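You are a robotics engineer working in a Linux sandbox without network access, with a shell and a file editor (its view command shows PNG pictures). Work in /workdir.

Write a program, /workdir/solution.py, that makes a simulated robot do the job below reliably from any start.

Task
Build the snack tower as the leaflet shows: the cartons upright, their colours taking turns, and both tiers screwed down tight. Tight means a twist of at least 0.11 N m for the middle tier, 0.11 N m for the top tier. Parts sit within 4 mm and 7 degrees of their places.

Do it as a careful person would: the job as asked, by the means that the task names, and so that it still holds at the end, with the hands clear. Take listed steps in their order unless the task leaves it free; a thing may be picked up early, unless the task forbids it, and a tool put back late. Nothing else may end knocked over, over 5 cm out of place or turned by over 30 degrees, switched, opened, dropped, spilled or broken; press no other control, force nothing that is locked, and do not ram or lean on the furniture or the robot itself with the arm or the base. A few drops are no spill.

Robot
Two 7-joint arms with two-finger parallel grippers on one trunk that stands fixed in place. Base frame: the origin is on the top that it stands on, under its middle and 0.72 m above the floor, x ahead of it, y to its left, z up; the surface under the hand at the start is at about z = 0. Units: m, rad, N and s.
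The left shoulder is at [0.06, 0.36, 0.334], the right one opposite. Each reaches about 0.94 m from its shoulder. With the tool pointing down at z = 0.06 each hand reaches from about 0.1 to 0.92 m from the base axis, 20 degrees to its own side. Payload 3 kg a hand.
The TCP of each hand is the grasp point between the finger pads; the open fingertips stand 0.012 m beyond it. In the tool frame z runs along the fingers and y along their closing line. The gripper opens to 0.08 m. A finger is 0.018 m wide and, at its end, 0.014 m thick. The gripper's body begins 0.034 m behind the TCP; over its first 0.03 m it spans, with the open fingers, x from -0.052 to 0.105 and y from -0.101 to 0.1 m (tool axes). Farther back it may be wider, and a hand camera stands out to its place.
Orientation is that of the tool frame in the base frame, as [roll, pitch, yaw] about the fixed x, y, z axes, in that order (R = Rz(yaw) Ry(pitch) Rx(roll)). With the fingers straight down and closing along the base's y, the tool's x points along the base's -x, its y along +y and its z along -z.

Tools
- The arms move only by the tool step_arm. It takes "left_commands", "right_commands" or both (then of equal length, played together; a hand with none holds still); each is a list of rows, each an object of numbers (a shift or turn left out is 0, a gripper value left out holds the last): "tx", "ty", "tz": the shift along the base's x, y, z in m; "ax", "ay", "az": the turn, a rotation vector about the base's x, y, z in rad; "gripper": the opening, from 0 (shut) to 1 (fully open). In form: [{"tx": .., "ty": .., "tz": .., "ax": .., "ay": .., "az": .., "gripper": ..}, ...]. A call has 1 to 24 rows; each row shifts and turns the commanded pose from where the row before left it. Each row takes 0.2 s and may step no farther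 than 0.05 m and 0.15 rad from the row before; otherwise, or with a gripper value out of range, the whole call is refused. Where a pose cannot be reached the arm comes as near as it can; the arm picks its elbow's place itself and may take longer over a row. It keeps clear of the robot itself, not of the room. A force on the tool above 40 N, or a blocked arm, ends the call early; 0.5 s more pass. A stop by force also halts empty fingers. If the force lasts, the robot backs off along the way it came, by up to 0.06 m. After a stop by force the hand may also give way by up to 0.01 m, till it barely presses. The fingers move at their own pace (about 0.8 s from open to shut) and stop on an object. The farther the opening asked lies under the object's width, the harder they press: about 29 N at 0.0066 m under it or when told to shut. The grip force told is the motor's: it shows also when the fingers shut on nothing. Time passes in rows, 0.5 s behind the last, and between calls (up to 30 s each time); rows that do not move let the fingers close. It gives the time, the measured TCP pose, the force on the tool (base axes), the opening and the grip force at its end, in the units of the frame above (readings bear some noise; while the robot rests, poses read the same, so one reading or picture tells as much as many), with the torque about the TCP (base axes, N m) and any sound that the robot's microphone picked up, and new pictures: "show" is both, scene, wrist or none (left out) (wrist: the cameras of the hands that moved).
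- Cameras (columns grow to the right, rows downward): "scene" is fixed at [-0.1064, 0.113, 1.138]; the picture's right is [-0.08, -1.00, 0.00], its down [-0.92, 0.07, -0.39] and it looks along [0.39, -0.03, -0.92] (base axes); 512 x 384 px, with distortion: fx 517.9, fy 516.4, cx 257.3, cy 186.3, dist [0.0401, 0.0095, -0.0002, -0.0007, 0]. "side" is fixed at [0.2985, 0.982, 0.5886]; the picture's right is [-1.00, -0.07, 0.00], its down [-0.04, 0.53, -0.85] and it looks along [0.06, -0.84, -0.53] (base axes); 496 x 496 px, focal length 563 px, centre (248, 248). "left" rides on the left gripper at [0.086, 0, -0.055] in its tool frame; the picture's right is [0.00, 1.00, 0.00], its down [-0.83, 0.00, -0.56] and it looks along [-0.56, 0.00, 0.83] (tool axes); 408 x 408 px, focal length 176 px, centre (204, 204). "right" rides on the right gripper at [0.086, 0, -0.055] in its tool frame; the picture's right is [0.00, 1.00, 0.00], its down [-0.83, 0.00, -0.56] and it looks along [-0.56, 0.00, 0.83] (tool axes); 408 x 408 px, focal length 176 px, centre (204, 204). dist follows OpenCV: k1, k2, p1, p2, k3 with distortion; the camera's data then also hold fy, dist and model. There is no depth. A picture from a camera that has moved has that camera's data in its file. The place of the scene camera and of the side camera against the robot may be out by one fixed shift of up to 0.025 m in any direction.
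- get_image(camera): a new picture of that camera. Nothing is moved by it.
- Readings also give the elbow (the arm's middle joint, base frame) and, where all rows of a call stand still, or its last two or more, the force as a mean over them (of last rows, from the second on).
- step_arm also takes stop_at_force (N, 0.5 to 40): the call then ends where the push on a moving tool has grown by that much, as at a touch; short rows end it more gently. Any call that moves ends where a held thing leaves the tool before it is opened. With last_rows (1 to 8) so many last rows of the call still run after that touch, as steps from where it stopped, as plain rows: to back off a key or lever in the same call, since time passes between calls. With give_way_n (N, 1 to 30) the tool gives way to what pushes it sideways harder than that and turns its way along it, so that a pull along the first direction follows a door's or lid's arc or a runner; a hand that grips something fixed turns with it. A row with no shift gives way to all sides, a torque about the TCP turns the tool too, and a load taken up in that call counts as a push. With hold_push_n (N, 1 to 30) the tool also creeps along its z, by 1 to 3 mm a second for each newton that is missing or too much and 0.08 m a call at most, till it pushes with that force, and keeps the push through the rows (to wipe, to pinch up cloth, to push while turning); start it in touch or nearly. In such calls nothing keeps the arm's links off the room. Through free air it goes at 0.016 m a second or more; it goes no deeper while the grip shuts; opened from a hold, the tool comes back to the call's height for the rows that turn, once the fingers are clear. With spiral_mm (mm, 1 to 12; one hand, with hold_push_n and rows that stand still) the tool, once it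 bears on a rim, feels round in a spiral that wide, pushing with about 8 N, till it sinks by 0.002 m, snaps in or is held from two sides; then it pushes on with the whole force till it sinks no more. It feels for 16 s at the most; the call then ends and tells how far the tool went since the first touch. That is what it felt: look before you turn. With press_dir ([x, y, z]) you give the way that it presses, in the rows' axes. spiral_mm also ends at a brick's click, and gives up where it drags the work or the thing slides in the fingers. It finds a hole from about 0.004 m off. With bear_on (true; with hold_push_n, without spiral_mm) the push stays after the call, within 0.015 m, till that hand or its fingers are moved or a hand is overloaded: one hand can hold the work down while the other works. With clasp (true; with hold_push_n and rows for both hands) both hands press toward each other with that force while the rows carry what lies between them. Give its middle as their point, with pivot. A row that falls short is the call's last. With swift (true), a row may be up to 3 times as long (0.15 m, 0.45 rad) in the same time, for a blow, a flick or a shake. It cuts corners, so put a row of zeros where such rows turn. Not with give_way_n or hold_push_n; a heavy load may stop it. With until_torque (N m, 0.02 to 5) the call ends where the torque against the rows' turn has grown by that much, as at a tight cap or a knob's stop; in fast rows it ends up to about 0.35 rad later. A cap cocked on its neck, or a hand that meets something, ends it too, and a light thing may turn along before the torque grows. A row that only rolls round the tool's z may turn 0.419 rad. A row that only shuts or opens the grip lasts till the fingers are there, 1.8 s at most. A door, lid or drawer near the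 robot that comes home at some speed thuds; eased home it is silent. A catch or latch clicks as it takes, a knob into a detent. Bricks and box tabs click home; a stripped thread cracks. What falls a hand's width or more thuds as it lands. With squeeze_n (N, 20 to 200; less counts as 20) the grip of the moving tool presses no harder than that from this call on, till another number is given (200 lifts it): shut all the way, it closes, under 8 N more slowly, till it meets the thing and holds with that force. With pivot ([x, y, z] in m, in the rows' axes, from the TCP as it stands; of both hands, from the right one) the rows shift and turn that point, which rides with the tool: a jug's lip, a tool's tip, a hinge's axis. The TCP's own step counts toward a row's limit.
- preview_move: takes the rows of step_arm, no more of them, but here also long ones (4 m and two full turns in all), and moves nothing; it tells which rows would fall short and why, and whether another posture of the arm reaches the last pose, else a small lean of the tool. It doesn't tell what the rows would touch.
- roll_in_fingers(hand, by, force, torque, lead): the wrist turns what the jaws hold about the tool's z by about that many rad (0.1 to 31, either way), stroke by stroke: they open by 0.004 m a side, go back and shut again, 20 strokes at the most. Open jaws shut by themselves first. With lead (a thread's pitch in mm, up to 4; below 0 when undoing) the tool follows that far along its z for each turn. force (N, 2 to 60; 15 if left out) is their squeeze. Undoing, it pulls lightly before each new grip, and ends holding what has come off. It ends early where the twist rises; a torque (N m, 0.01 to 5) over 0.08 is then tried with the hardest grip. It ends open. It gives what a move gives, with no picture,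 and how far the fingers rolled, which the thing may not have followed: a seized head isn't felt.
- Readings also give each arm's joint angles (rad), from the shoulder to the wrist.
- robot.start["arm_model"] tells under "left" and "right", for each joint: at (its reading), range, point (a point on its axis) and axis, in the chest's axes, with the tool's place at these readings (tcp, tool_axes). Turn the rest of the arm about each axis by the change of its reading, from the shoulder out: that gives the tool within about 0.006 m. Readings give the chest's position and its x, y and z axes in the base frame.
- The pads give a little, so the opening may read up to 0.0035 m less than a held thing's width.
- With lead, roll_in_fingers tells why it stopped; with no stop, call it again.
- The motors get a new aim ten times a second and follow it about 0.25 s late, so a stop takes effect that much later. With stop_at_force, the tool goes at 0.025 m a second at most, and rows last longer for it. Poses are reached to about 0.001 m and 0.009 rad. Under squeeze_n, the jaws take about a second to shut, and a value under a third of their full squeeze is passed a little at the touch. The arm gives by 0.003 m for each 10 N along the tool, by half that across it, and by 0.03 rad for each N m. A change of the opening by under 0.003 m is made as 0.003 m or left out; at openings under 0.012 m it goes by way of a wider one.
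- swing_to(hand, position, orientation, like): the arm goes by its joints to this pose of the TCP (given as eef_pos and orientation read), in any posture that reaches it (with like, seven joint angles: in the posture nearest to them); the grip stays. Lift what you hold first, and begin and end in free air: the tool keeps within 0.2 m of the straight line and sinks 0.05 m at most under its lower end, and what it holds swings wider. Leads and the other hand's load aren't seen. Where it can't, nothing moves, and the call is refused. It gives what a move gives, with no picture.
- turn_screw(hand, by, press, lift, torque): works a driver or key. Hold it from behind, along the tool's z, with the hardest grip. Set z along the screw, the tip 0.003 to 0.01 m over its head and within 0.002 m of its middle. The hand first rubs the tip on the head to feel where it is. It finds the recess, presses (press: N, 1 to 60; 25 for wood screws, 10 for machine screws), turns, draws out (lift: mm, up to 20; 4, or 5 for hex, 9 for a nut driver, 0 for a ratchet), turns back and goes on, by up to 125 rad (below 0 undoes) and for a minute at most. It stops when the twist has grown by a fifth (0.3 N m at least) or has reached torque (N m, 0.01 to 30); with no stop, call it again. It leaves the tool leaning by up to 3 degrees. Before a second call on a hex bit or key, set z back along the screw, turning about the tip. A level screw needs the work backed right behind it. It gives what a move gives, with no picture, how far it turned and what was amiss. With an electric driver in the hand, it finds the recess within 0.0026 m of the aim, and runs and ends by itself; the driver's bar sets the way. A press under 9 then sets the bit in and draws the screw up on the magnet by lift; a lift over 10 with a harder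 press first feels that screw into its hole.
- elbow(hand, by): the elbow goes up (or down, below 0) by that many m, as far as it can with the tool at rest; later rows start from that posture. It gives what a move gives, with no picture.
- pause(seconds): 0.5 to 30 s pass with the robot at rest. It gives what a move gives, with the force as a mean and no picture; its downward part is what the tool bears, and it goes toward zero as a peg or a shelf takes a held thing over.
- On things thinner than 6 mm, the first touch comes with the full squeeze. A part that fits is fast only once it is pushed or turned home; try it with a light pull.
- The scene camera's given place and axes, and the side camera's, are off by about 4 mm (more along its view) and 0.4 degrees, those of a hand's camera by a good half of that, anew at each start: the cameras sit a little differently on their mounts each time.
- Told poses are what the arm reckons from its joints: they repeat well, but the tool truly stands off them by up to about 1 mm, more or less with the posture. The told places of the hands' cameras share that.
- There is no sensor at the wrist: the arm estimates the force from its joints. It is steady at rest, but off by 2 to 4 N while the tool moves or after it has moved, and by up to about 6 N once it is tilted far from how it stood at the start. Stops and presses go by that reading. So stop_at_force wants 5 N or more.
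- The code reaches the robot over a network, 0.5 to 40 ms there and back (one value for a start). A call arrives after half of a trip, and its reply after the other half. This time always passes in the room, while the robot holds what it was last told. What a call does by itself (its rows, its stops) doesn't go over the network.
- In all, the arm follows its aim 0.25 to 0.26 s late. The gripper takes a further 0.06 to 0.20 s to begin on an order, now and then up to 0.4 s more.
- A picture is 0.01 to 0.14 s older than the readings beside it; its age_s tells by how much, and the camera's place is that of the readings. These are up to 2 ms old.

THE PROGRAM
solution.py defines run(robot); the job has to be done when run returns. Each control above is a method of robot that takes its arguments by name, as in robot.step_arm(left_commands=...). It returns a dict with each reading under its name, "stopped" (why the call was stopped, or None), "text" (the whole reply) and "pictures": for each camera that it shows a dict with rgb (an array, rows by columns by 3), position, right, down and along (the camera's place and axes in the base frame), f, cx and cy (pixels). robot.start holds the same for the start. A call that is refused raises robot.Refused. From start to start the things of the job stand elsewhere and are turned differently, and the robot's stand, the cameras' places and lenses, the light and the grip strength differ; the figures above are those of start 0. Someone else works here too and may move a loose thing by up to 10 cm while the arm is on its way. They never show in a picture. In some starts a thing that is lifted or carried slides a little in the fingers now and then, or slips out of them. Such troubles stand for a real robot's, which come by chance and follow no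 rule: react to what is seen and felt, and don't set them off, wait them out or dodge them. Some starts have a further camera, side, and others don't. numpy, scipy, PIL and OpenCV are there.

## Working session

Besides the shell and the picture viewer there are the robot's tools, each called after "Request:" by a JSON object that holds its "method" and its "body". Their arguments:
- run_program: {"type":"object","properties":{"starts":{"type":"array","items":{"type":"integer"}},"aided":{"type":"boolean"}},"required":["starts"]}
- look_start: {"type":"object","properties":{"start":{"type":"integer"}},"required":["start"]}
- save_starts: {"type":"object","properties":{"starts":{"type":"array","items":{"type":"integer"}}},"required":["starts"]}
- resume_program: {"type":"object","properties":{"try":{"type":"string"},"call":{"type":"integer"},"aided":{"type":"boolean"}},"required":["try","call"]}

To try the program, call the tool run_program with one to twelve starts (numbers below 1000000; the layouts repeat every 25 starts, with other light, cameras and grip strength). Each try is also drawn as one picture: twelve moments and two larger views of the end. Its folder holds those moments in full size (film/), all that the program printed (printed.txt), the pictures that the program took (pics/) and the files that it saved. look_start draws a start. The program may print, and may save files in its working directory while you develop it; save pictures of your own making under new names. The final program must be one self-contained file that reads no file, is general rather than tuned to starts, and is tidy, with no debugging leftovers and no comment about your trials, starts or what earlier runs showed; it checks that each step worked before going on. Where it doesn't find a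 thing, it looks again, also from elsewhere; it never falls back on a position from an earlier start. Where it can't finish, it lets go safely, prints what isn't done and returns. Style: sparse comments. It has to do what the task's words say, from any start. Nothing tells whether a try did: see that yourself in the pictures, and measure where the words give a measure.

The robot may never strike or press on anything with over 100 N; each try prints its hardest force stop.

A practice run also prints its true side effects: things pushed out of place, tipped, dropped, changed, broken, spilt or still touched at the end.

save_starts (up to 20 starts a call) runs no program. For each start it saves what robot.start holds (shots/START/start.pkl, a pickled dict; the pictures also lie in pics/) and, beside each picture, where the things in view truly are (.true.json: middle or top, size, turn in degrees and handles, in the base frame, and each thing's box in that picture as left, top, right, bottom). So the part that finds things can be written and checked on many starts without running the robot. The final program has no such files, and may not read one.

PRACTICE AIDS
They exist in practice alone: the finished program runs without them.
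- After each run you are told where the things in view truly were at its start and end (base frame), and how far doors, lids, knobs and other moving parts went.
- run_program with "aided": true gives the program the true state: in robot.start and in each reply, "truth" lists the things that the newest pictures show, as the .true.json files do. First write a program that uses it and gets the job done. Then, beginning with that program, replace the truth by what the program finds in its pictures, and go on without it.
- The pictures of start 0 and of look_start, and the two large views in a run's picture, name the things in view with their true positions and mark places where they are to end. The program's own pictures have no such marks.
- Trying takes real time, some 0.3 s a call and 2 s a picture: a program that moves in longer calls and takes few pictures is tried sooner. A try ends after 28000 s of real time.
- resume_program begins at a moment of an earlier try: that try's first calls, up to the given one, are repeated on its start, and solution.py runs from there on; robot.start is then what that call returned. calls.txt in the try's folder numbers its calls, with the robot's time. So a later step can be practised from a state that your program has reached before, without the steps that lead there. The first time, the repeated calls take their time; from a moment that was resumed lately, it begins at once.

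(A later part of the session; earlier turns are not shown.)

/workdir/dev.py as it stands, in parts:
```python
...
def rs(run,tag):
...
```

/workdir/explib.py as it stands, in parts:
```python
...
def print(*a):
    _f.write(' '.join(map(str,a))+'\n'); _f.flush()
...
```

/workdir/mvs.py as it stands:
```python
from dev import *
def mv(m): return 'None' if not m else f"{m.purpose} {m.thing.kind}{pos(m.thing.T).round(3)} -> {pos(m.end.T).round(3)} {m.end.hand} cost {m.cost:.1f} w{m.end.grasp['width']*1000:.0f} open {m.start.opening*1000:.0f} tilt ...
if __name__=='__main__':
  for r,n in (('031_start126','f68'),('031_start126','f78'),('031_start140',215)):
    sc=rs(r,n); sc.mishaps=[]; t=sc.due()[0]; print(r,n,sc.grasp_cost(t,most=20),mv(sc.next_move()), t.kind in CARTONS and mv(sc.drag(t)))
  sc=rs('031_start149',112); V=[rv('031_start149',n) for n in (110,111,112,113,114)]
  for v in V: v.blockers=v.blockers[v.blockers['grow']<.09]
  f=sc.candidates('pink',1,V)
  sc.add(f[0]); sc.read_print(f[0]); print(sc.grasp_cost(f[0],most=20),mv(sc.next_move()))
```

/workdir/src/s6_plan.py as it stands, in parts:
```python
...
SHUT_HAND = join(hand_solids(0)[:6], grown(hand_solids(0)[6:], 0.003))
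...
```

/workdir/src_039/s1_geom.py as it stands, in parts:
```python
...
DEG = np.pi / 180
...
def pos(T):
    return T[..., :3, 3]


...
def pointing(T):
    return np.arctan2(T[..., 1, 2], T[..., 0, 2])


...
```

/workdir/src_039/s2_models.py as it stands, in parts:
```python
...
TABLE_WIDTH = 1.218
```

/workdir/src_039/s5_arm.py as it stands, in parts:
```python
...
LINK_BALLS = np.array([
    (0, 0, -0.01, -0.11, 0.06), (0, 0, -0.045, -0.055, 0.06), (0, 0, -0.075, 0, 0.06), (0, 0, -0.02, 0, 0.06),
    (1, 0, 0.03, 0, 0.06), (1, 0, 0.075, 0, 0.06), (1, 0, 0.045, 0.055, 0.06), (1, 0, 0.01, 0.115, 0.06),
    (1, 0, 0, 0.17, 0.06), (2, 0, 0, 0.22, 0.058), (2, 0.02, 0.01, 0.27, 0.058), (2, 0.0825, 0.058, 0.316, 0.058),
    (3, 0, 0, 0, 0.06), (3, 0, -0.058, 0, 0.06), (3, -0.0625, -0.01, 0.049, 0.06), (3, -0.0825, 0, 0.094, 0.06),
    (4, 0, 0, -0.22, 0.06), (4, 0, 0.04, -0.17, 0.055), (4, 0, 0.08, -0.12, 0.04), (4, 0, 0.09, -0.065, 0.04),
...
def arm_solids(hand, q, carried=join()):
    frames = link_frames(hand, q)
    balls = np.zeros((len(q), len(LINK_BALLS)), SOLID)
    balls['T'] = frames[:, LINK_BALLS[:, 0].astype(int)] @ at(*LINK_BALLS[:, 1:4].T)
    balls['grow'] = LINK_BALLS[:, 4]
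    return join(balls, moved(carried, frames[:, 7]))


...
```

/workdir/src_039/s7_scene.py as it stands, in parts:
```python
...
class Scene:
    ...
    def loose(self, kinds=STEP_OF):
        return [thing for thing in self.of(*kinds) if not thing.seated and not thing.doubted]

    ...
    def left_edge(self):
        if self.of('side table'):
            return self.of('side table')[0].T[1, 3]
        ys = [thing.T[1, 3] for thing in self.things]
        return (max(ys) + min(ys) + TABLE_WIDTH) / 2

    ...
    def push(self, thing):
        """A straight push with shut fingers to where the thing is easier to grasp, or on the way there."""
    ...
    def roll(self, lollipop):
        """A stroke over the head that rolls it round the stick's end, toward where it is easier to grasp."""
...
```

```bash
cd /workdir && export OMP_NUM_THREADS=1 && cat > t3.py <<'E'
from mvs import *
R='039_start315'
for tag in (12,262,274,281,309,362,385,412):
    sc=rs(R,f'f{tag}'); sc.mishaps=[]
    t=min(sc.loose(['lollipop']),key=lambda t:t.T[0,3]+t.T[2,3]); t0=time.time()
    sc.things=[x for x in sc.things if x is not sc.held and (x is t or x.seated or x.kind not in ('hoop','middle','lollipop'))]
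    print(tag,f'{pointing(t.T)/DEG:.0f}',pos(t.T).round(3),mv(sc.push(t)),f'{time.time()-t0:.0f}s\n     ',mv(sc.roll(t)))
E
python t3.py; grep -l "MOVE push lollipop" runs/0[23]*_start*/out.txt; grep -h -A22 "MOVE push lollipop" runs/0[23]*_start*/out.txt | grep "MOVE\|FOUND" | cut -c1-150 | head -50
```

```text
12 103 [ 0.172 -0.335  0.011] None 1s
      None
262 104 [ 0.209 -0.333  0.011] push lollipop[ 0.209 -0.333  0.011] -> [ 0.219 -0.382  0.011] left cost 7.3 w0 open 0 tilt 28 z 0.0298 q [ 0.9  0.9  0.4  1.9  0.3  0.2 -2. ] 4s
      roll lollipop[ 0.209 -0.333  0.011] -> [ 0.182 -0.343  0.019] left cost 10.3 w0 open 0 tilt 30 z 0.0284 q [ 1.   1.   0.3  1.5  0.4  0.8 -1.9]
274 118 [ 0.193 -0.341  0.011] push lollipop[ 0.193 -0.341  0.011] -> [ 0.201 -0.37   0.011] left cost 7.7 w0 open 0 tilt 20 z 0.0184 q [ 1.1  0.9  0.3  1.6  0.2  0.7 -1.8] 4s
      None
281 102 [ 0.208 -0.325  0.011] push lollipop[ 0.208 -0.325  0.011] -> [ 0.225 -0.403  0.011] left cost 7.7 w0 open 0 tilt 28 z 0.0298 q [ 0.9  0.8  0.5  1.9  0.3  0.2 -2. ] 4s
      roll lollipop[ 0.208 -0.325  0.011] -> [ 0.18  -0.334  0.019] left cost 9.9 w0 open 0 tilt 30 z 0.0288 q [ 1.   0.9  0.2  1.5  0.5  0.8 -2. ]
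309 116 [ 0.191 -0.333  0.011] push lollipop[ 0.191 -0.333  0.011] -> [ 0.2   -0.361  0.011] left cost 7.9 w0 open 0 tilt 20 z 0.0259 q [ 1.1  0.8  0.3  1.7  0.3  0.6 -1.8] 3s
      None
362 68 [ 0.238 -0.319  0.02 ] push lollipop[ 0.238 -0.319  0.02 ] -> [ 0.239 -0.369  0.02 ] left cost 6.7 w0 open 0 tilt 20 z 0.0357 q [ 1.1  0.7  0.2  2.  -0.1  0.1 -1.8] 1s
      roll lollipop[ 0.238 -0.319  0.02 ] -> [ 0.209 -0.311  0.02 ] left cost 8.1 w0 open 0 tilt 15 z 0.0467 q [ 1.1  0.8  0.2  1.7  0.   0.4 -2.2]
385 113 [ 0.191 -0.325  0.012] push lollipop[ 0.191 -0.325  0.012] -> [ 0.198 -0.375  0.012] left cost 6.4 w0 open 0 tilt 20 z 0.0184 q [ 1.1  0.9  0.3  1.6  0.2  0.7 -1.9] 4s
      None
412 151 [ 0.139 -0.353  0.009] None 1s
      None
runs/021_start1/out.txt
runs/022_start12/out.txt
runs/022_start14/out.txt
runs/022_start24/out.txt
runs/022_start8/out.txt
runs/025_start16/out.txt
MOVE push lollipop[ 0.316 -0.516  0.018] lean 84 -> [ 0.3   -0.594  0.018] lean 84 right cost 3.2 w-8 tilt 20/20 [2.0s] real 54
 FOUND [0.2s] lollipop[ 0.32 -0.52  0.02] q0.84 missing {}
MOVE push lollipop[ 0.315 -0.517  0.019] lean 82 -> [ 0.339 -0.473  0.019] lean 82 right cost 3.2 w-8 tilt 28/28 [1.5s] real 106
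MOVE push lollipop[ 0.315 -0.517  0.019] lean 82 -> [ 0.339 -0.473  0.019] lean 82 right cost 3.3 w-8 tilt 28/28 [1.6s] real 121
 FOUND [0.2s] lollipop[ 0.35 -0.49  0.02] q0.90 missing {}
MOVE seat lollipop[ 0.352 -0.49   0.018] lean 83 -> [ 0.342 -0.087  0.266] lean 0 right cost 1.8 w21 tilt 10/73 [0.1s] real 168
MOVE push lollipop[ 0.296 -0.249  0.019] lean 82 -> [ 0.296 -0.369  0.019] lean 82 left cost 4.3 w-8 tilt 0/0 [0.8s] real 1272
MOVE seat lollipop[ 0.296 -0.369  0.019] lean 83 -> [0.346 0.1   0.266] lean 0 left cost 2.0 w21 tilt 10/73 [0.1s] real 1317
MOVE push lollipop[ 0.228 -0.439  0.011] lean 81 -> [ 0.256 -0.427  0.011] lean 81 right cost 10.8 w-8 tilt 28/28 [4.2s] real 1156
MOVE push lollipop[ 0.228 -0.439  0.011] lean 81 -> [ 0.231 -0.409  0.011] lean 81 left cost 11.5 w-8 tilt 20/20 [4.2s] real 1183
MOVE push lollipop[ 0.228 -0.439  0.011] lean 81 -> [ 0.246 -0.392  0.011] lean 81 right cost 10.9 w-8 tilt 0/0 [4.6s] real 1209
MOVE push lollipop[ 0.247 -0.391  0.011] lean 82 -> [ 0.213 -0.319  0.011] lean 82 left cost 5.1 w-8 tilt 28/28 [2.2s] real 1262
MOVE push lollipop[ 0.242 -0.399  0.011] lean 86 -> [ 0.21  -0.284  0.011] lean 86 left cost 6.5 w-8 tilt 28/28 [3.4s] real 1281
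 FOUND [0.2s] lollipop[ 0.22 -0.33  0.01] q0.86 missing {}
MOVE push lollipop[ 0.217 -0.326  0.012] lean 83 -> [ 0.203 -0.247  0.012] lean 83 left cost 4.2 w-8 tilt 28/28 [2.6s] real 1321
 FOUND [0.3s] lollipop[ 0.19 -0.25  0.01] q0.92 missing {}
MOVE seat lollipop[ 0.194 -0.249  0.011] lean 82 -> [ 0.354 -0.003  0.266] lean 0 right cost 4.1 w21 tilt 10/92 [0.2s] real 1367
MOVE push lollipop[ 0.216 -0.43   0.01 ] lean 89 -> [ 0.216 -0.4    0.01 ] lean 89 right cost 12.8 w-8 tilt 40/40 [1.9s] real 1745
MOVE push lollipop[ 0.215 -0.4    0.011] lean 90 -> [ 0.223 -0.371  0.011] lean 90 right cost 13.8 w-8 tilt 20/20 [1.5s] real 1776
MOVE push lollipop[ 0.303 -0.395  0.019] lean 82 -> [ 0.32  -0.37   0.019] lean 82 right cost 3.9 w-8 tilt 28/28 [1.8s] real 1809
 FOUND [0.3s] lollipop[ 0.31 -0.38  0.02] q0.88 missing {}
MOVE seat lollipop[ 0.313 -0.381  0.018] lean 83 -> [0.365 0.036 0.266] lean 0 right cost 2.0 w21 tilt 20/63 [0.2s] real 1841
MOVE push lollipop[ 0.24  -0.32   0.019] lean 82 -> [ 0.241 -0.35   0.019] lean 82 left cost 10.8 w-8 tilt 20/20 [0.8s] real 1893
MOVE push lollipop[ 0.222 -0.375  0.011] lean 89 -> [ 0.19  -0.26   0.011] lean 89 left cost 5.9 w-8 tilt 28/28 [1.5s] real 1906
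MOVE push lollipop[ 0.222 -0.375  0.011] lean 89 -> [ 0.19  -0.26   0.011] lean 89 left cost 7.0 w-8 tilt 28/28 [1.9s] real 1911
MOVE push lollipop[ 0.222 -0.375  0.011] lean 89 -> [ 0.19  -0.26   0.011] lean 89 left cost 8.0 w-8 tilt 28/28 [1.3s] real 1914
MOVE push lollipop[ 0.222 -0.375  0.011] lean 89 -> [ 0.19  -0.26   0.011] lean 89 left cost 9.0 w-8 tilt 28/28 [1.3s] real 1917
MOVE push lollipop[ 0.222 -0.375  0.011] lean 89 -> [ 0.19  -0.26   0.011] lean 89 left cost 10.0 w-8 tilt 28/28 [1.5s] real 1920
MOVE push lollipop[ 0.222 -0.375  0.011] lean 89 -> [ 0.19  -0.26   0.011] lean 89 left cost 11.0 w-8 tilt 28/28 [1.4s] real 1923
MOVE push lollipop[ 0.222 -0.375  0.011] lean 89 -> [ 0.19  -0.26   0.011] lean 89 left cost 12.0 w-8 tilt 28/28 [1.6s] real 1927
MOVE push lollipop[ 0.222 -0.375  0.011] lean 89 -> [ 0.222 -0.345  0.011] lean 89 right cost 12.8 w-8 tilt 40/40 [1.2s] real 1929
MOVE push lollipop[ 0.219 -0.386  0.011] lean 86 -> [ 0.186 -0.271  0.011] lean 86 right cost 7.7 w-8 tilt 20/20 [1.4s] real 1942
MOVE push lollipop[ 0.219 -0.386  0.011] lean 86 -> [ 0.186 -0.271  0.011] lean 86 right cost 8.7 w-8 tilt 20/20 [1.6s] real 1950
MOVE push lollipop[ 0.219 -0.386  0.011] lean 86 -> [ 0.186 -0.271  0.011] lean 86 right cost 9.7 w-8 tilt 20/20 [1.3s] real 1956
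MOVE push lollipop[ 0.219 -0.386  0.011] lean 86 -> [ 0.186 -0.271  0.011] lean 86 right cost 10.7 w-8 tilt 20/20 [1.3s] real 1959
MOVE push lollipop[ 0.219 -0.386  0.011] lean 86 -> [ 0.186 -0.271  0.011] lean 86 right cost 11.7 w-8 tilt 20/20 [1.5s] real 1961
MOVE push lollipop[ 0.219 -0.386  0.011] lean 86 -> [ 0.186 -0.271  0.011] lean 86 right cost 12.7 w-8 tilt 20/20 [1.5s] real 1964
MOVE push lollipop[ 0.219 -0.386  0.011] lean 86 -> [ 0.218 -0.356  0.011] lean 86 right cost 16.9 w-8 tilt 44/44 [1.3s] real 1967
 FOUND [0.3s] lollipop[ 0.22 -0.38  0.01] q0.85 missing {}
MOVE push lollipop[ 0.247 -0.32   0.019] lean 82 -> [ 0.245 -0.35   0.019] lean 82 left cost 12.6 w-8 tilt 28/28 [0.9s] real 2005
MOVE push lollipop[ 0.246 -0.334  0.018] lean 83 -> [ 0.244 -0.364  0.018] lean 83 left cost 13.1 w-8 tilt 28/28 [0.7s] real 2035
MOVE push lollipop[ 0.246 -0.326  0.019] lean 82 -> [ 0.246 -0.356  0.019] lean 82 right cost 12.7 w-8 tilt 44/44 [0.9s] real 2040
 FOUND [0.2s] lollipop[ 0.24 -0.33  0.02] q0.80 missing {}
MOVE push lollipop[ 0.217 -0.383  0.01 ] lean 90 -> [ 0.187 -0.267  0.01 ] lean 90 left cost 13.6 w-8 tilt 28/28 [1.4s] real 2081
MOVE push lollipop[ 0.217 -0.383  0.01 ] lean 90 -> [ 0.187 -0.267  0.01 ] lean 90 right cost 13.7 w-8 tilt 20/20 [1.3s] real 2094
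 FOUND [0.3s] lollipop[ 0.2  -0.35  0.01] q0.86 missing {}
MOVE push lollipop[ 0.244 -0.332  0.019] lean 83 -> [ 0.242 -0.361  0.019] lean 83 right cost 12.2 w-8 tilt 44/44 [1.4s] real 2136
MOVE push lollipop[ 0.243 -0.354  0.019] lean 82 -> [ 0.234 -0.514  0.019] lean 82 right cost 11.3 w-8 tilt 0/0 [1.0s] real 2169
MOVE push lollipop[ 0.203 -0.346  0.012] lean 81 -> [ 0.193 -0.186  0.012] lean 81 left cost 10.1 w-8 tilt 20/20 [2.0s] real 2182
MOVE seat lollipop[ 0.19  -0.185  0.011] lean 82 -> [0.357 0.014 0.266] lean 0 left cost 1.6 w21 tilt 0/82 [0.2s] real 2228
```

```bash
cd /workdir && sed -n 1156,1400p runs/039_start315/out.txt | grep -v "paus\|look v.*hold" | cut -c1-190 | awk 'NR<=55 || NR>=130' | head -150
```

```text
SETBACK it hangs otherwise than thought
 PUT seat lollipop[0.329 0.09  0.341] lean 14 -> [0.33  0.091 0.266] lean 0 left cost 0.7 w21 tilt 14 [0.0s]
   1056 1839.1 swin r dq 0.02 e(0.1 -0.4 0.3) q[0.1 0.3 0.1 2.2 0.9 2.1 1.3] z286.9 w80.0 
   1057 1841.4 swin r dq 0.01 e(0.1 0.2 0.3) q[ 0.  -0.6 -0.   1.8 -0.   1.6  0.3] z686.5 w80.0 
   1058 1845.8 swin l dq 0.01 e(-0.2 0.2 0.1) q[ 0.7 -0.5  0.2  2.4 -0.2  1.3 -1.5] z398.6 w19.4 
   1059 1847.2 swin l dq 0.01 e(-0.2 0.2 -0.0) q[ 0.7 -0.5  0.2  2.4 -0.2  1.3 -1.5] z398.5 w19.4 
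   1060 1848.6 swin l dq 0.01 e(-0.2 0.2 -0.0) q[ 0.7 -0.5  0.2  2.4 -0.2  1.3 -1.5] z398.5 w19.4 
   1061 1851.7 swin r dq 0.01 e(0.3 0.5 0.1) q[ 0.  -0.1 -0.   0.5  0.   2.1  0.3] z914.4 w80.0 
   1062 1854.2 swin r dq 0.33 e(0.6 0.3 0.0) q[ 0.1 -0.  -0.   1.7  0.8  1.8  0.3] z545.8 w80.0 
   1063 1856.8 swin r dq 0.69 e(0.0 -0.3 0.4) q[0.1 0.  0.  2.8 1.5 1.6 0.3] z230.5 w80.0 
   1064 1858.8 swin r dq 0.08 e(-0.5 -0.1 -0.7) q[ 0.9  0.1 -0.4  2.7  1.8  1.5  0.4] z229.5 w80.0 
   1067 1860.8 swin l dq 0.01 e(0.2 0.2 -0.3) q[ 0.7 -0.5  0.2  2.5 -0.2  1.2 -1.5] z355.2 w19.4 
   1068 1861.8 step l n2 by(-0.2 -0.2 -11.7|0.1 0.2 0.1) e(-0.9 -0.3 0.2|-0.1 -0.2 -0.3) F[-0.7, 1.7, 1.2] Tz -0.29 z343.7 w19.4 
   1071 1863.8 swin l dq 0.01 e(-0.2 0.3 -0.3) q[ 0.7 -0.5  0.2  2.4 -0.2  1.3 -1.5] z398.2 w19.4 
   1072 1865.7 swin r dq 0.01 e(0.6 -0.2 0.2) q[0.2 0.4 0.2 2.  1.  1.7 0.7] z278.0 w80.0 
   1075 1867.7 swin l dq 0.01 e(0.0 -0.3 -0.4) q[ 0.7 -0.5  0.2  2.5 -0.2  1.2 -1.5] z355.1 w19.4 
   1076 1868.6 step l n2 by(-0.0 0.3 -11.6|0.0 0.1 0.2) e(0.2 0.5 -0.1|0.0 -0.1 0.4) F[-2.0, -1.1, -0.5] Tz -0.21 z343.4 w19.4 
  stick [289, 291, 288, 290] d(0.8 -0.1 0.6|3.0 2.5 0.0) q2.07 tip(-2.0 3.3 0.7) shifts ['(1.6 -0.0 -0.5)', '(0.2 -1.1 -0.7)'] err(0.7 2.1 -0.5) tilt 3.3/1
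   1079 1872.8 step l n8 by(-1.2 -0.3 -35.7|-2.7 -1.9 -0.3) e(-0.0 0.0 -0.1|-0.1 0.3 -0.2) F[-2.5, 0.6, -1.0] Tz -0.22 z307.9 w19.4 
   1080 1874.2 step l n4 by(0.0 -0.0 -18.9|0.1 -0.3 0.2) e(0.2 -0.1 -0.0|-0.0 -0.1 -0.2) F[-1.7, 0.4, 2.9] Tz -0.11 z289.0 w19.4 
   1081 1874.9 step l n1 by(-0.2 0.1 -3.0|0.0 0.1 0.2) e(0.2 -0.1 0.2|0.0 -0.1 0.3) F[-1.0, 1.2, 1.1] Tz -0.16 z286.2 w19.4 
   1082 1875.6 step l n1 by(-0.2 0.1 -2.2|-0.0 0.1 -0.3) e(-0.0 -0.1 -0.6|-0.0 -0.1 -0.2) F[-1.9, 0.9, 0.3] Tz -0.22 z283.4 w19.4 
   1083 1877.3 step l n8 by(0.0 0.1 -15.4|0.0 0.1 0.2) e(0.2 -0.2 13.3|-0.1 0.3 0.2) F[-1.8, -0.7, 1.6] Tz -0.17 z281.3 w19.4 STOP  row 6 (left hand): the force on the tool changed by as muc
   1084 1878.6 step l n4 by(-0.2 0.2 26.7|0.1 -0.3 -0.2) e(-0.2 0.1 0.5|0.4 -0.1 -0.2) F[-2.7, 1.0, -0.9] Tz -0.28 z308.5 w19.4 
SETBACK the stick did not go in
 PUT seat lollipop[0.331 0.091 0.341] lean 3 -> [0.33  0.091 0.266] lean 0 left cost 0.7 w21 tilt 13 [0.0s]
   1085 1881.0 swin r dq 0.01 e(-0.0 -0.4 0.3) q[-0.  -0.7  0.   1.8  0.   1.6  0.3] z686.7 w80.0 
   1086 1885.4 swin l dq 0.01 e(-0.2 0.2 0.4) q[ 0.5 -0.5  0.1  2.4  0.3  1.3  1.3] z398.3 w19.4 
   1087 1886.8 swin l dq 0.01 e(-0.2 0.2 0.2) q[ 0.5 -0.5  0.1  2.4  0.3  1.3  1.3] z398.1 w19.4 
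   1088 1888.5 swin r dq 0.01 e(-0.2 0.1 -0.1) q[-0.  -0.4  0.   2.4  0.   1.2  0.3] z384.3 w80.0 
   1089 1892.4 swin r dq 0.02 e(0.1 0.1 0.1) q[ 0.5 -0.3  0.1  2.9  2.4  1.2 -1.2] z275.4 w80.0 
   1092 1894.5 swin l dq 0.01 e(0.1 -0.3 0.3) q[ 0.5 -0.5  0.1  2.5  0.3  1.2  1.3] z355.2 w19.4 
   1093 1895.6 step l n3 by(-0.1 0.3 -12.3|0.1 -0.1 0.3) e(-0.2 0.4 -0.6|-0.2 0.1 0.3) F[-1.5, 0.1, 0.4] Tz -0.22 z342.3 w19.4 
   1096 1897.6 swin l dq 0.02 e(0.2 0.3 -0.3) q[ 0.5 -0.5  0.1  2.4  0.3  1.3  1.3] z397.6 w19.4 
   1097 1900.8 swin r dq 0.06 e(0.3 -0.2 -0.4) q[ 0.9 -0.1 -0.3  2.7  1.8  1.1  0.5] z242.9 w80.0 
   1100 1902.8 swin l dq 0.01 e(0.6 -0.0 0.5) q[ 0.5 -0.5  0.1  2.5  0.3  1.2  1.3] z355.4 w19.4 
   1101 1903.9 step l n3 by(-0.6 0.0 -12.5|0.1 0.0 -0.3) e(-0.6 -0.1 -0.9|-0.1 0.1 -0.2) F[0.5, 0.0, -0.4] Tz -0.25 z342.0 w19.4 
   1104 1906.0 swin l dq 0.00 e(0.1 0.3 0.2) q[ 0.5 -0.5  0.1  2.4  0.3  1.3  1.3] z398.1 w19.4 
   1105 1908.0 swin r dq 0.01 e(0.3 0.1 0.2) q[0.3 0.5 0.2 1.9 1.  1.8 1.4] z249.9 w80.0 
   1108 1910.0 swin l dq 0.01 e(-0.5 0.6 -0.1) q[ 0.5 -0.5  0.1  2.5  0.3  1.2  1.3] z354.8 w19.4 
   1109 1910.9 step l n2 by(0.5 -0.6 -11.9|0.2 0.0 0.2) e(0.5 -0.1 0.2|0.4 0.1 0.3) F[-0.8, 0.5, -0.4] Tz -0.3 z343.1 w19.4 
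  stick [293, 295, 297, 292, 294, 296] d(1.3 1.9 0.4|2.2 2.3 0.1) q2.10 tip(-1.4 4.4 0.4) shifts ['(-0.1 -0.4 -0.3)', '(1.7 0.0 0.3)', '(-0.5 -0.0 -0.7)'] err(0.2 2.6 -0.7) tilt 2.5/3
   1112 1916.0 step l n8 by(-1.9 -1.6 -35.7|-2.1 -1.9 -0.3) e(0.2 -0.2 -1.0|-0.3 0.1 -0.3) F[-1.2, 1.0, 1.1] Tz -0.21 z306.7 w19.4 
   1113 1917.3 step l n4 by(-0.2 0.2 -18.0|0.3 -0.1 0.3) e(-0.6 0.1 -0.1|0.3 0.2 0.2) F[-1.6, -0.5, -0.1] Tz -0.21 z288.6 w19.4 
   1114 1918.0 step l n1 by(0.6 -0.1 -2.9|-0.3 -0.2 -0.2) e(0.0 0.2 0.7|-0.2 -0.4 0.3) F[-1.4, 0.0, 1.1] Tz -0.2 z286.4 w19.4 
   1115 1918.9 step l n1 by(-0.0 -0.2 -2.7|0.2 0.4 -0.3) e(-0.2 -0.0 0.2|0.3 0.2 -0.3) F[-1.3, 0.8, 0.4] Tz -0.13 z283.9 w19.4 
   1116 1920.5 step l n8 by(0.2 0.0 -16.2|-0.3 -0.2 0.3) e(0.4 -0.6 12.4|-0.3 0.1 0.2) F[0.2, -0.8, 1.4] Tz -0.27 z280.1 w19.4 STOP  row 5 (left hand): the force on the tool changed by as mu
   1117 1921.8 step l n4 by(-0.4 0.6 27.6|0.3 -0.0 -0.2) e(0.0 0.6 0.1|0.2 0.1 -0.3) F[-0.5, 0.9, 0.3] Tz -0.17 z307.8 w19.4 
SETBACK the stick did not go in
 PUT seat lollipop[0.331 0.093 0.341] lean 3 -> [0.33  0.091 0.266] lean 0 left cost 1.1 w21 tilt 13 [0.0s]
   1118 1924.4 swin r dq 0.01 e(-0.3 0.2 -0.0) q[ 0.  -0.7 -0.   1.8 -0.   1.6  0.3] z686.2 w80.0 
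   1119 1930.2 swin l dq 0.02 e(-0.4 0.2 -0.1) q[ 0.8 -0.7  0.1  2.6 -0.1  1.  -2.6] z397.5 w19.4 
   1120 1931.7 swin l dq 0.02 e(-0.4 0.2 -0.2) q[ 0.8 -0.7  0.1  2.6 -0.1  1.  -2.6] z397.4 w19.4 
   1121 1933.3 swin r dq 0.00 e(0.6 0.1 -0.5) q[ 0.  -0.4  0.   2.4  0.   1.2  0.3] z383.7 w80.0 
   1122 1937.3 swin r dq 0.01 e(0.1 0.0 0.0) q[ 0.6 -0.2  0.1  2.9  2.4  1.2 -1.2] z275.2 w80.0 
   1209 2068.4 step l n3 by(0.2 0.2 -12.3|0.1 -0.2 0.2) e(0.5 0.8 -0.2|-0.0 -0.3 0.3) F[-2.5, 1.2, 1.0] Tz -0.22 z346.0 w19.7 
   1212 2070.5 swin l dq 0.03 e(0.1 0.1 0.3) q[ 0.8 -0.8  0.1  2.7 -0.1  0.9  0.5] z401.5 w19.7 
   1213 2072.5 swin r dq 0.01 e(0.1 0.4 0.3) q[ 1.   0.7 -0.5  1.2  0.5  2.3  1.8] z313.0 w80.0 
   1216 2074.5 swin l dq 0.04 e(0.3 -0.3 0.2) q[ 0.7 -0.7  0.1  2.8 -0.1  0.8  0.5] z358.4 w19.4 
   1217 2075.7 step l n3 by(-0.3 0.3 -12.2|0.2 -0.1 0.2) e(0.1 0.5 -0.2|0.1 -0.0 0.2) F[-1.1, 2.0, 2.2] Tz -0.18 z346.0 w19.4 
  stick [316, 318, 320, 315, 317, 319] d(-0.9 0.9 0.6|-0.2 5.7 -0.2) q3.04 tip(-7.5 0.6 0.8) shifts ['(1.4 -0.3 0.1)', '(-0.2 -1.1 -0.7)', '(-0.1 -0.8 -0.2)'] err(1.7 0.3 -0.4) tilt 5.1/7
   1220 2080.7 step l n8 by(0.1 -1.2 -35.5|0.6 -5.0 -0.3) e(-0.8 -0.1 -0.3|0.1 -0.2 0.1) F[-0.5, 1.3, 0.2] Tz -0.31 z310.5 w19.4 
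   1221 2082.0 step l n4 by(0.8 0.1 -18.7|-0.1 0.2 -0.1) e(0.2 -0.3 0.1|0.2 -0.1 0.2) F[-0.7, 1.1, 2.1] Tz -0.24 z291.9 w19.4 
   1222 2082.8 step l n1 by(-0.2 0.3 -3.1|-0.2 0.1 -0.2) e(0.5 0.0 0.1|-0.1 0.1 -0.1) F[0.7, 1.1, 0.6] Tz -0.34 z288.9 w19.4 
   1223 2083.5 step l n1 by(-0.5 -0.0 -2.1|0.1 -0.1 0.1) e(-0.6 -0.2 0.2|-0.1 0.1 -0.1) F[0.1, -0.1, 0.6] Tz -0.16 z287.0 w19.4 
   1224 2085.0 step l n8 by(0.6 0.2 -16.2|0.1 -0.1 0.1) e(0.1 -0.6 14.2|-0.1 0.1 -0.1) F[0.0, -1.3, 1.9] Tz -0.05 z285.0 w19.4 STOP  row 5 (left hand): the force on the tool changed by as mu
   1225 2086.3 step l n4 by(-0.1 0.6 25.8|0.1 -0.1 0.1) e(-0.1 0.4 0.0|0.1 -0.1 0.0) F[0.2, 0.3, 1.1] Tz -0.29 z310.8 w19.4 
SETBACK the stick did not go in
 PUT seat lollipop[0.329 0.092 0.341] lean 5 -> [0.33  0.091 0.266] lean 0 left cost 0.9 w21 tilt 25 [0.0s]
   1226 2087.8 swin r dq 0.06 e(-0.2 -0.0 0.7) q[ 1.1  0.5 -0.7  0.9  0.7  2.6  1.9] z535.1 w80.0 
   1227 2090.7 swin r dq 0.00 e(0.3 0.2 0.1) q[ 0.  -0.4 -0.   1.2  0.   1.9  0.3] z825.7 w80.0 
   1228 2092.5 swin r dq 0.01 e(0.5 0.1 0.2) q[-0.  -0.7 -0.   1.9  0.   1.6  0.3] z686.5 w80.0 
   1229 2096.8 swin l dq 0.02 e(0.3 0.5 0.0) q[ 0.4 -0.5  0.1  2.4  0.5  1.4 -2.1] z400.7 w19.7 
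   1230 2098.2 swin l dq 0.03 e(0.2 0.5 -0.1) q[ 0.4 -0.5  0.1  2.4  0.5  1.4 -2.1] z400.6 w19.7 
   REFUSED [ 0.09 -0.78  0.2   2.36 -0.88  0.61  1.09] it found no way there; nothing moved
   1231 2100.8 swin r dq 0.50 e(-68.9 -21.0 4.5) q[ 0.3 -0.7 -0.1  1.9 -0.3  1.6  0.5] z684.8 w80.0 STOP ight hand): the arm was blocked (forearm on something outsid
SETBACK stopped (right hand): the arm was blocked (forearm on something outside); the commanded pose is now the measured one
 PUT seat lollipop[0.329 0.092 0.341] lean 5 -> [0.33  0.091 0.266] lean 0 left cost 1.1 w21 tilt 25 [0.0s]
   1232 2102.0 swin r dq 0.00 e(0.7 -0.0 -0.2) q[-0.  -0.7  0.   1.9 -0.   1.6  0.3] z686.1 w80.0 
   1233 2107.7 swin l dq 0.00 e(-0.2 -0.5 -0.3) q[ 0.  -0.7  0.8  2.4  0.   1.3  1.6] z400.4 w19.7 
   1234 2112.1 swin r dq 0.04 e(0.4 0.1 -0.1) q[-0.2  0.2  0.7  2.9  2.2  1.8 -0.9] z240.3 w80.0 
   1237 2114.0 swin l dq 0.00 e(-0.1 -0.4 -0.6) q[ 0.  -0.7  0.8  2.5  0.   1.2  1.6] z357.1 w19.7 
   1238 2115.0 step l n2 by(0.1 0.4 -11.4|-0.0 -0.1 0.3) e(0.2 1.0 0.7|0.0 0.1 0.4) F[0.2, 1.2, 1.0] Tz -0.15 z346.4 w19.7 
   1241 2117.0 swin l dq 0.00 e(-0.3 0.5 -0.3) q[ 0.  -0.7  0.8  2.4  0.   1.3  1.6] z400.4 w19.7 
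   1242 2119.1 swin r dq 0.01 e(0.5 0.2 -0.3) q[0.3 0.2 0.1 2.1 1.1 1.5 0.1] z295.1 w80.0 
   1245 2121.1 swin l dq 0.00 e(-0.2 -0.3 -0.5) q[ 0.  -0.7  0.8  2.5  0.   1.2  1.7] z357.2 w19.7 
   1246 2122.1 step l n2 by(0.2 0.3 -11.5|0.2 0.1 -0.1) e(0.0 0.3 0.4|0.3 0.0 0.1) F[-1.7, 0.7, 0.7] Tz -0.27 z346.1 w19.7 
   1249 2124.1 swin l dq 0.00 e(0.0 0.6 -0.1) q[ 0.  -0.7  0.8  2.4  0.   1.3  1.6] z400.6 w19.7 
   1250 2126.6 swin r dq 0.01 e(-0.0 0.2 0.3) q[0.3 0.7 0.2 1.9 1.1 2.  1.4] z226.2 w80.0 
   1253 2128.6 swin l dq 0.00 e(-0.5 -0.1 0.3) q[ 0.  -0.7  0.8  2.5  0.   1.2  1.7] z358.0 w19.7 
   1254 2129.7 step l n3 by(0.5 0.1 -12.3|0.1 0.0 0.1) e(0.2 -0.1 -0.5|0.1 -0.1 -0.0) F[-2.8, 1.1, 1.9] Tz -0.29 z345.2 w19.7 
  stick [322, 324, 326, 321, 323, 325] d(1.7 1.9 -3.1|-6.8 1.1 -0.1) q2.75 tip(0.4 -5.9 -2.6) shifts ['(-0.7 -0.9 -1.8)', '(-0.3 -0.8 -0.2)', '(0.0 0.9 -0.6)'] err(0.4 0.4 0.0) tilt 6.9/6
   1257 2134.2 step l n7 by(-2.3 -2.7 -31.8|6.8 -0.5 -0.1) e(0.4 -0.0 0.6|-0.1 0.2 -0.2) F[-1.5, 2.5, 1.8] Tz -0.26 z314.1 w19.7 
   1258 2135.5 step l n4 by(-0.4 0.0 -19.6|0.1 -0.2 0.2) e(0.3 0.4 -0.4|-0.0 0.0 0.2) F[-1.6, 0.9, -1.2] Tz -0.34 z294.1 w19.7 
   1259 2136.3 step l n1 by(-0.3 -0.4 -2.6|0.0 -0.0 -0.2) e(-0.2 -0.5 -0.1|0.1 -0.0 0.2) F[-0.7, 0.9, 0.7] Tz -0.38 z291.4 w19.7 
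   1260 2137.0 step l n1 by(0.2 0.5 -1.9|-0.1 0.0 -0.2) e(-0.4 -0.3 0.7|-0.0 0.0 -0.2) F[-0.4, 0.1, 1.3] Tz -0.3 z290.2 w19.7 
   1261 2139.1 step l n8 by(0.4 0.3 -16.7|0.0 -0.0 0.2) e(0.7 0.3 -0.5|0.0 -0.1 0.2) F[-3.8, -0.1, 1.1] Tz -0.37 z273.0 w19.7 
   1262 2140.1 step l n1 g30.4 e(-0.1 0.1 -0.1|-0.0 0.1 0.1) F[-4.0, 0.3, 1.1] Tz -0.37 z272.9 w30.7 
   1263 2141.2 step l n3 by(-5.9 -11.8 21.2|0.0 0.0 0.0) e(-0.4 -0.2 0.7|-0.1 -0.1 -0.1) F[-3.2, 1.1, 1.0] Tz -0.33 z294.8 w30.7 
   1264 2142.3 swin l dq 0.01 e(-0.0 0.6 0.0) q[ 0.1 -0.7  0.8  2.4  0.   1.3  1.6] z383.3 w30.7 
  look v327 0.1s lollipop q0.40 d(7.1 -6.4 0.5|0.0 -0.0 -0.1) err(6.8 -3.3 -0.5) tilt 0.0/4;
   1266 2143.8 swin r dq 0.01 e(-0.4 0.0 0.3) q[0.1 0.3 0.1 2.2 0.9 2.1 1.3] z286.9 w80.0 
   1267 2146.2 swin r dq 0.01 e(-0.1 -0.3 -0.1) q[ 0.  -0.7 -0.   1.9 -0.   1.6  0.3] z685.8 w80.0 
   1268 2148.4 swin l dq 0.01 e(0.2 0.1 -0.4) q[ 0.3 -0.3  0.2  2.1  0.2  1.5  0.6] z439.5 w30.7 
  look v328 0.1s DOUBT lollipop[0.34 0.08 0.26]
   1270 2152.9 swin l dq 0.06 e(-0.0 -0.3 0.1) q[ 0.4 -0.   0.1  2.5  0.4  0.8 -2.2] z179.1 w30.7 
  look v329 0.1s DOUBT lollipop[0.34 0.08 0.26]
   1272 2155.8 swin l dq 0.01 e(-0.0 0.2 -0.0) q[ 0.5 -0.6 -0.   2.6  0.2  1.3 -0.7] z350.0 w30.7 
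   1273 2158.7 swin l dq 0.03 e(-0.2 0.2 -0.6) q[ 0.8 -0.3  0.1  2.2  0.2  1.4  0.8] z409.5 w30.7 
  look v330 0.1s DOUBT lollipop[0.34 0.08 0.26]
 SEATED lollipop (0.0 0.0 2.6|2.5 1.9 0.0)
 FOUND [0.4s] lollipop[0.33 0.09 0.26] q0.86 seated missing {}
```

```bash
cd /workdir && export OMP_NUM_THREADS=1 && grep "STOP.*blocked" runs/0[123]*_start*/out.txt | cut -c1-220; grep -l "blocked" runs/036_start*/calls.txt; sed -n 1,18p src/s5_arm.py; cat > t4.py <<'E'
from mvs import *
R='039_start315'
sc=rs(R,320)
for q in ([0.3,-0.7,-0.1,1.9,-0.3,1.6,0.5],[0,-.65,0,1.85,0,1.6,.3]):
    A=arm_solids('right',np.array([q]),SHUT_HAND)[0][:len(LINK_BALLS)]
    print(np.c_[pos(A['T']),A['grow']][8:22].round(3))
print(sc.left_edge()-TABLE_WIDTH)
E
python t4.py; ls runs/039_start315/film | head -20
```

```text
runs/028_start71/out.txt:   1071 2145.0 swin l dq 0.02 e(2.2 0.4 10.3) q[ 0.9  1.3  0.8  1.  -0.7  1.1 -1.2] z40.5 w14.8 STOP eft hand): the arm was blocked (forearm on something outside
runs/031_start137/out.txt:   505 800.9 step l n4 by(1.2 1.7 -20.8|0.0 0.5 -0.2) e(-3.1 -7.6 16.1|-0.6 -0.3 -0.5) F[-1.6, 1.3, -1.1] Tz -0.09 z49.7 w2.9 STOP  row 4 (left hand): the arm was blocked (forearm on somethin
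runs/035_start165/out.txt:   1279 2234.1 swin r dq 0.49 e(32.2 -52.0 11.3) q[ 0.3 -0.8  0.   2.2  0.6  1.2  0.2] z645.5 w79.8 STOP ight hand): the arm was blocked (forearm on something outsid
runs/039_start315/out.txt:   1231 2100.8 swin r dq 0.50 e(-68.9 -21.0 4.5) q[ 0.3 -0.7 -0.1  1.9 -0.3  1.6  0.5] z684.8 w80.0 STOP ight hand): the arm was blocked (forearm on something outsid


# ---------------------------------------------------------------- arm kinematics

HANDS = ('left', 'right')
OTHER = {'left': 'right', 'right': 'left'}
SHOULDER = {'left': at(0.06, 0.36, 0.334), 'right': at(0.06, -0.36, 0.334)}
SENSE = {'left': np.array([-1, 1, -1, 1, -1, 1, -1]), 'right': np.ones(7)}
LOWEST = np.array([-2.862, -1.728, -2.862, 0.105, -2.862, -0.576, -3.648])
HIGHEST = np.array([2.862, 1.728, 2.862, 3.037, 2.862, 3.124, 2.077])
UPPER_ARM, FOREARM, WRIST, FLANGE = at(0.0825, 0, 0.316), at(-0.0825, 0, 0.384), at(-0.088), at(z=0.207)
LINK_BALLS = np.array([
    (0, 0, -0.01, -0.11, 0.06), (0, 0, -0.045, -0.055, 0.06), (0, 0, -0.075, 0, 0.06), (0, 0, -0.02, 0, 0.06),
    (1, 0, 0.03, 0, 0.06), (1, 0, 0.075, 0, 0.06), (1, 0, 0.045, 0.055, 0.06), (1, 0, 0.01, 0.115, 0.06),
    (1, 0, 0, 0.17, 0.06), (2, 0, 0, 0.22, 0.058), (2, 0.02, 0.01, 0.27, 0.058), (2, 0.0825, 0.058, 0.316, 0.058),
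    (3, 0, 0, 0, 0.06), (3, 0, -0.058, 0, 0.06), (3, -0.0625, -0.01, 0.049, 0.06), (3, -0.0825, 0, 0.094, 0.06),
    (4, 0, 0, -0.22, 0.06), (4, 0, 0.04, -0.17, 0.055), (4, 0, 0.08, -0.12, 0.04), (4, 0, 0.09, -0.065, 0.04),
    (4, 0, 0.075, 0, 0.058), (5, 0, 0.01, 0, 0.06), (5, -0.044, 0, 0, 0.058), (5, -0.088, 0, -0.035, 0.056),
[[-0.045 -0.392  0.464  0.06 ]
 [-0.075 -0.402  0.502  0.058]
 [-0.093 -0.399  0.554  0.058]
 [-0.085 -0.353  0.632  0.058]
 [-0.072 -0.409  0.629  0.06 ]
 [-0.059 -0.466  0.625  0.06 ]
 [-0.046 -0.419  0.704  0.06 ]
 [-0.014 -0.404  0.739  0.06 ]
 [ 0.05  -0.391  0.764  0.06 ]
 [ 0.091 -0.343  0.774  0.055]
 [ 0.133 -0.295  0.783  0.04 ]
 [ 0.182 -0.275  0.801  0.04 ]
 [ 0.243 -0.277  0.827  0.058]
 [ 0.25  -0.34   0.841  0.06 ]]
[[-0.043 -0.36   0.469  0.06 ]
 [-0.073 -0.36   0.509  0.058]
 [-0.087 -0.35   0.561  0.058]
 [-0.066 -0.302  0.635  0.058]
 [-0.066 -0.36   0.635  0.06 ]
 [-0.066 -0.418  0.635  0.06 ]
 [-0.043 -0.37   0.711  0.06 ]
 [-0.008 -0.36   0.746  0.06 ]
 [ 0.057 -0.36   0.772  0.06 ]
 [ 0.104 -0.32   0.79   0.055]
 [ 0.151 -0.28   0.808  0.04 ]
 [ 0.202 -0.27   0.828  0.04 ]
 [ 0.262 -0.285  0.852  0.058]
 [ 0.262 -0.35   0.852  0.06 ]]
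-0.5125663281184645
00_0s.png
01_59s.png
02_147s.png
03_245s.png
04_385s.png
05_734s.png
06_909s.png
07_1242s.png
08_1534s.png
09_1888s.png
10_2585s.png
11_2822s.png
```

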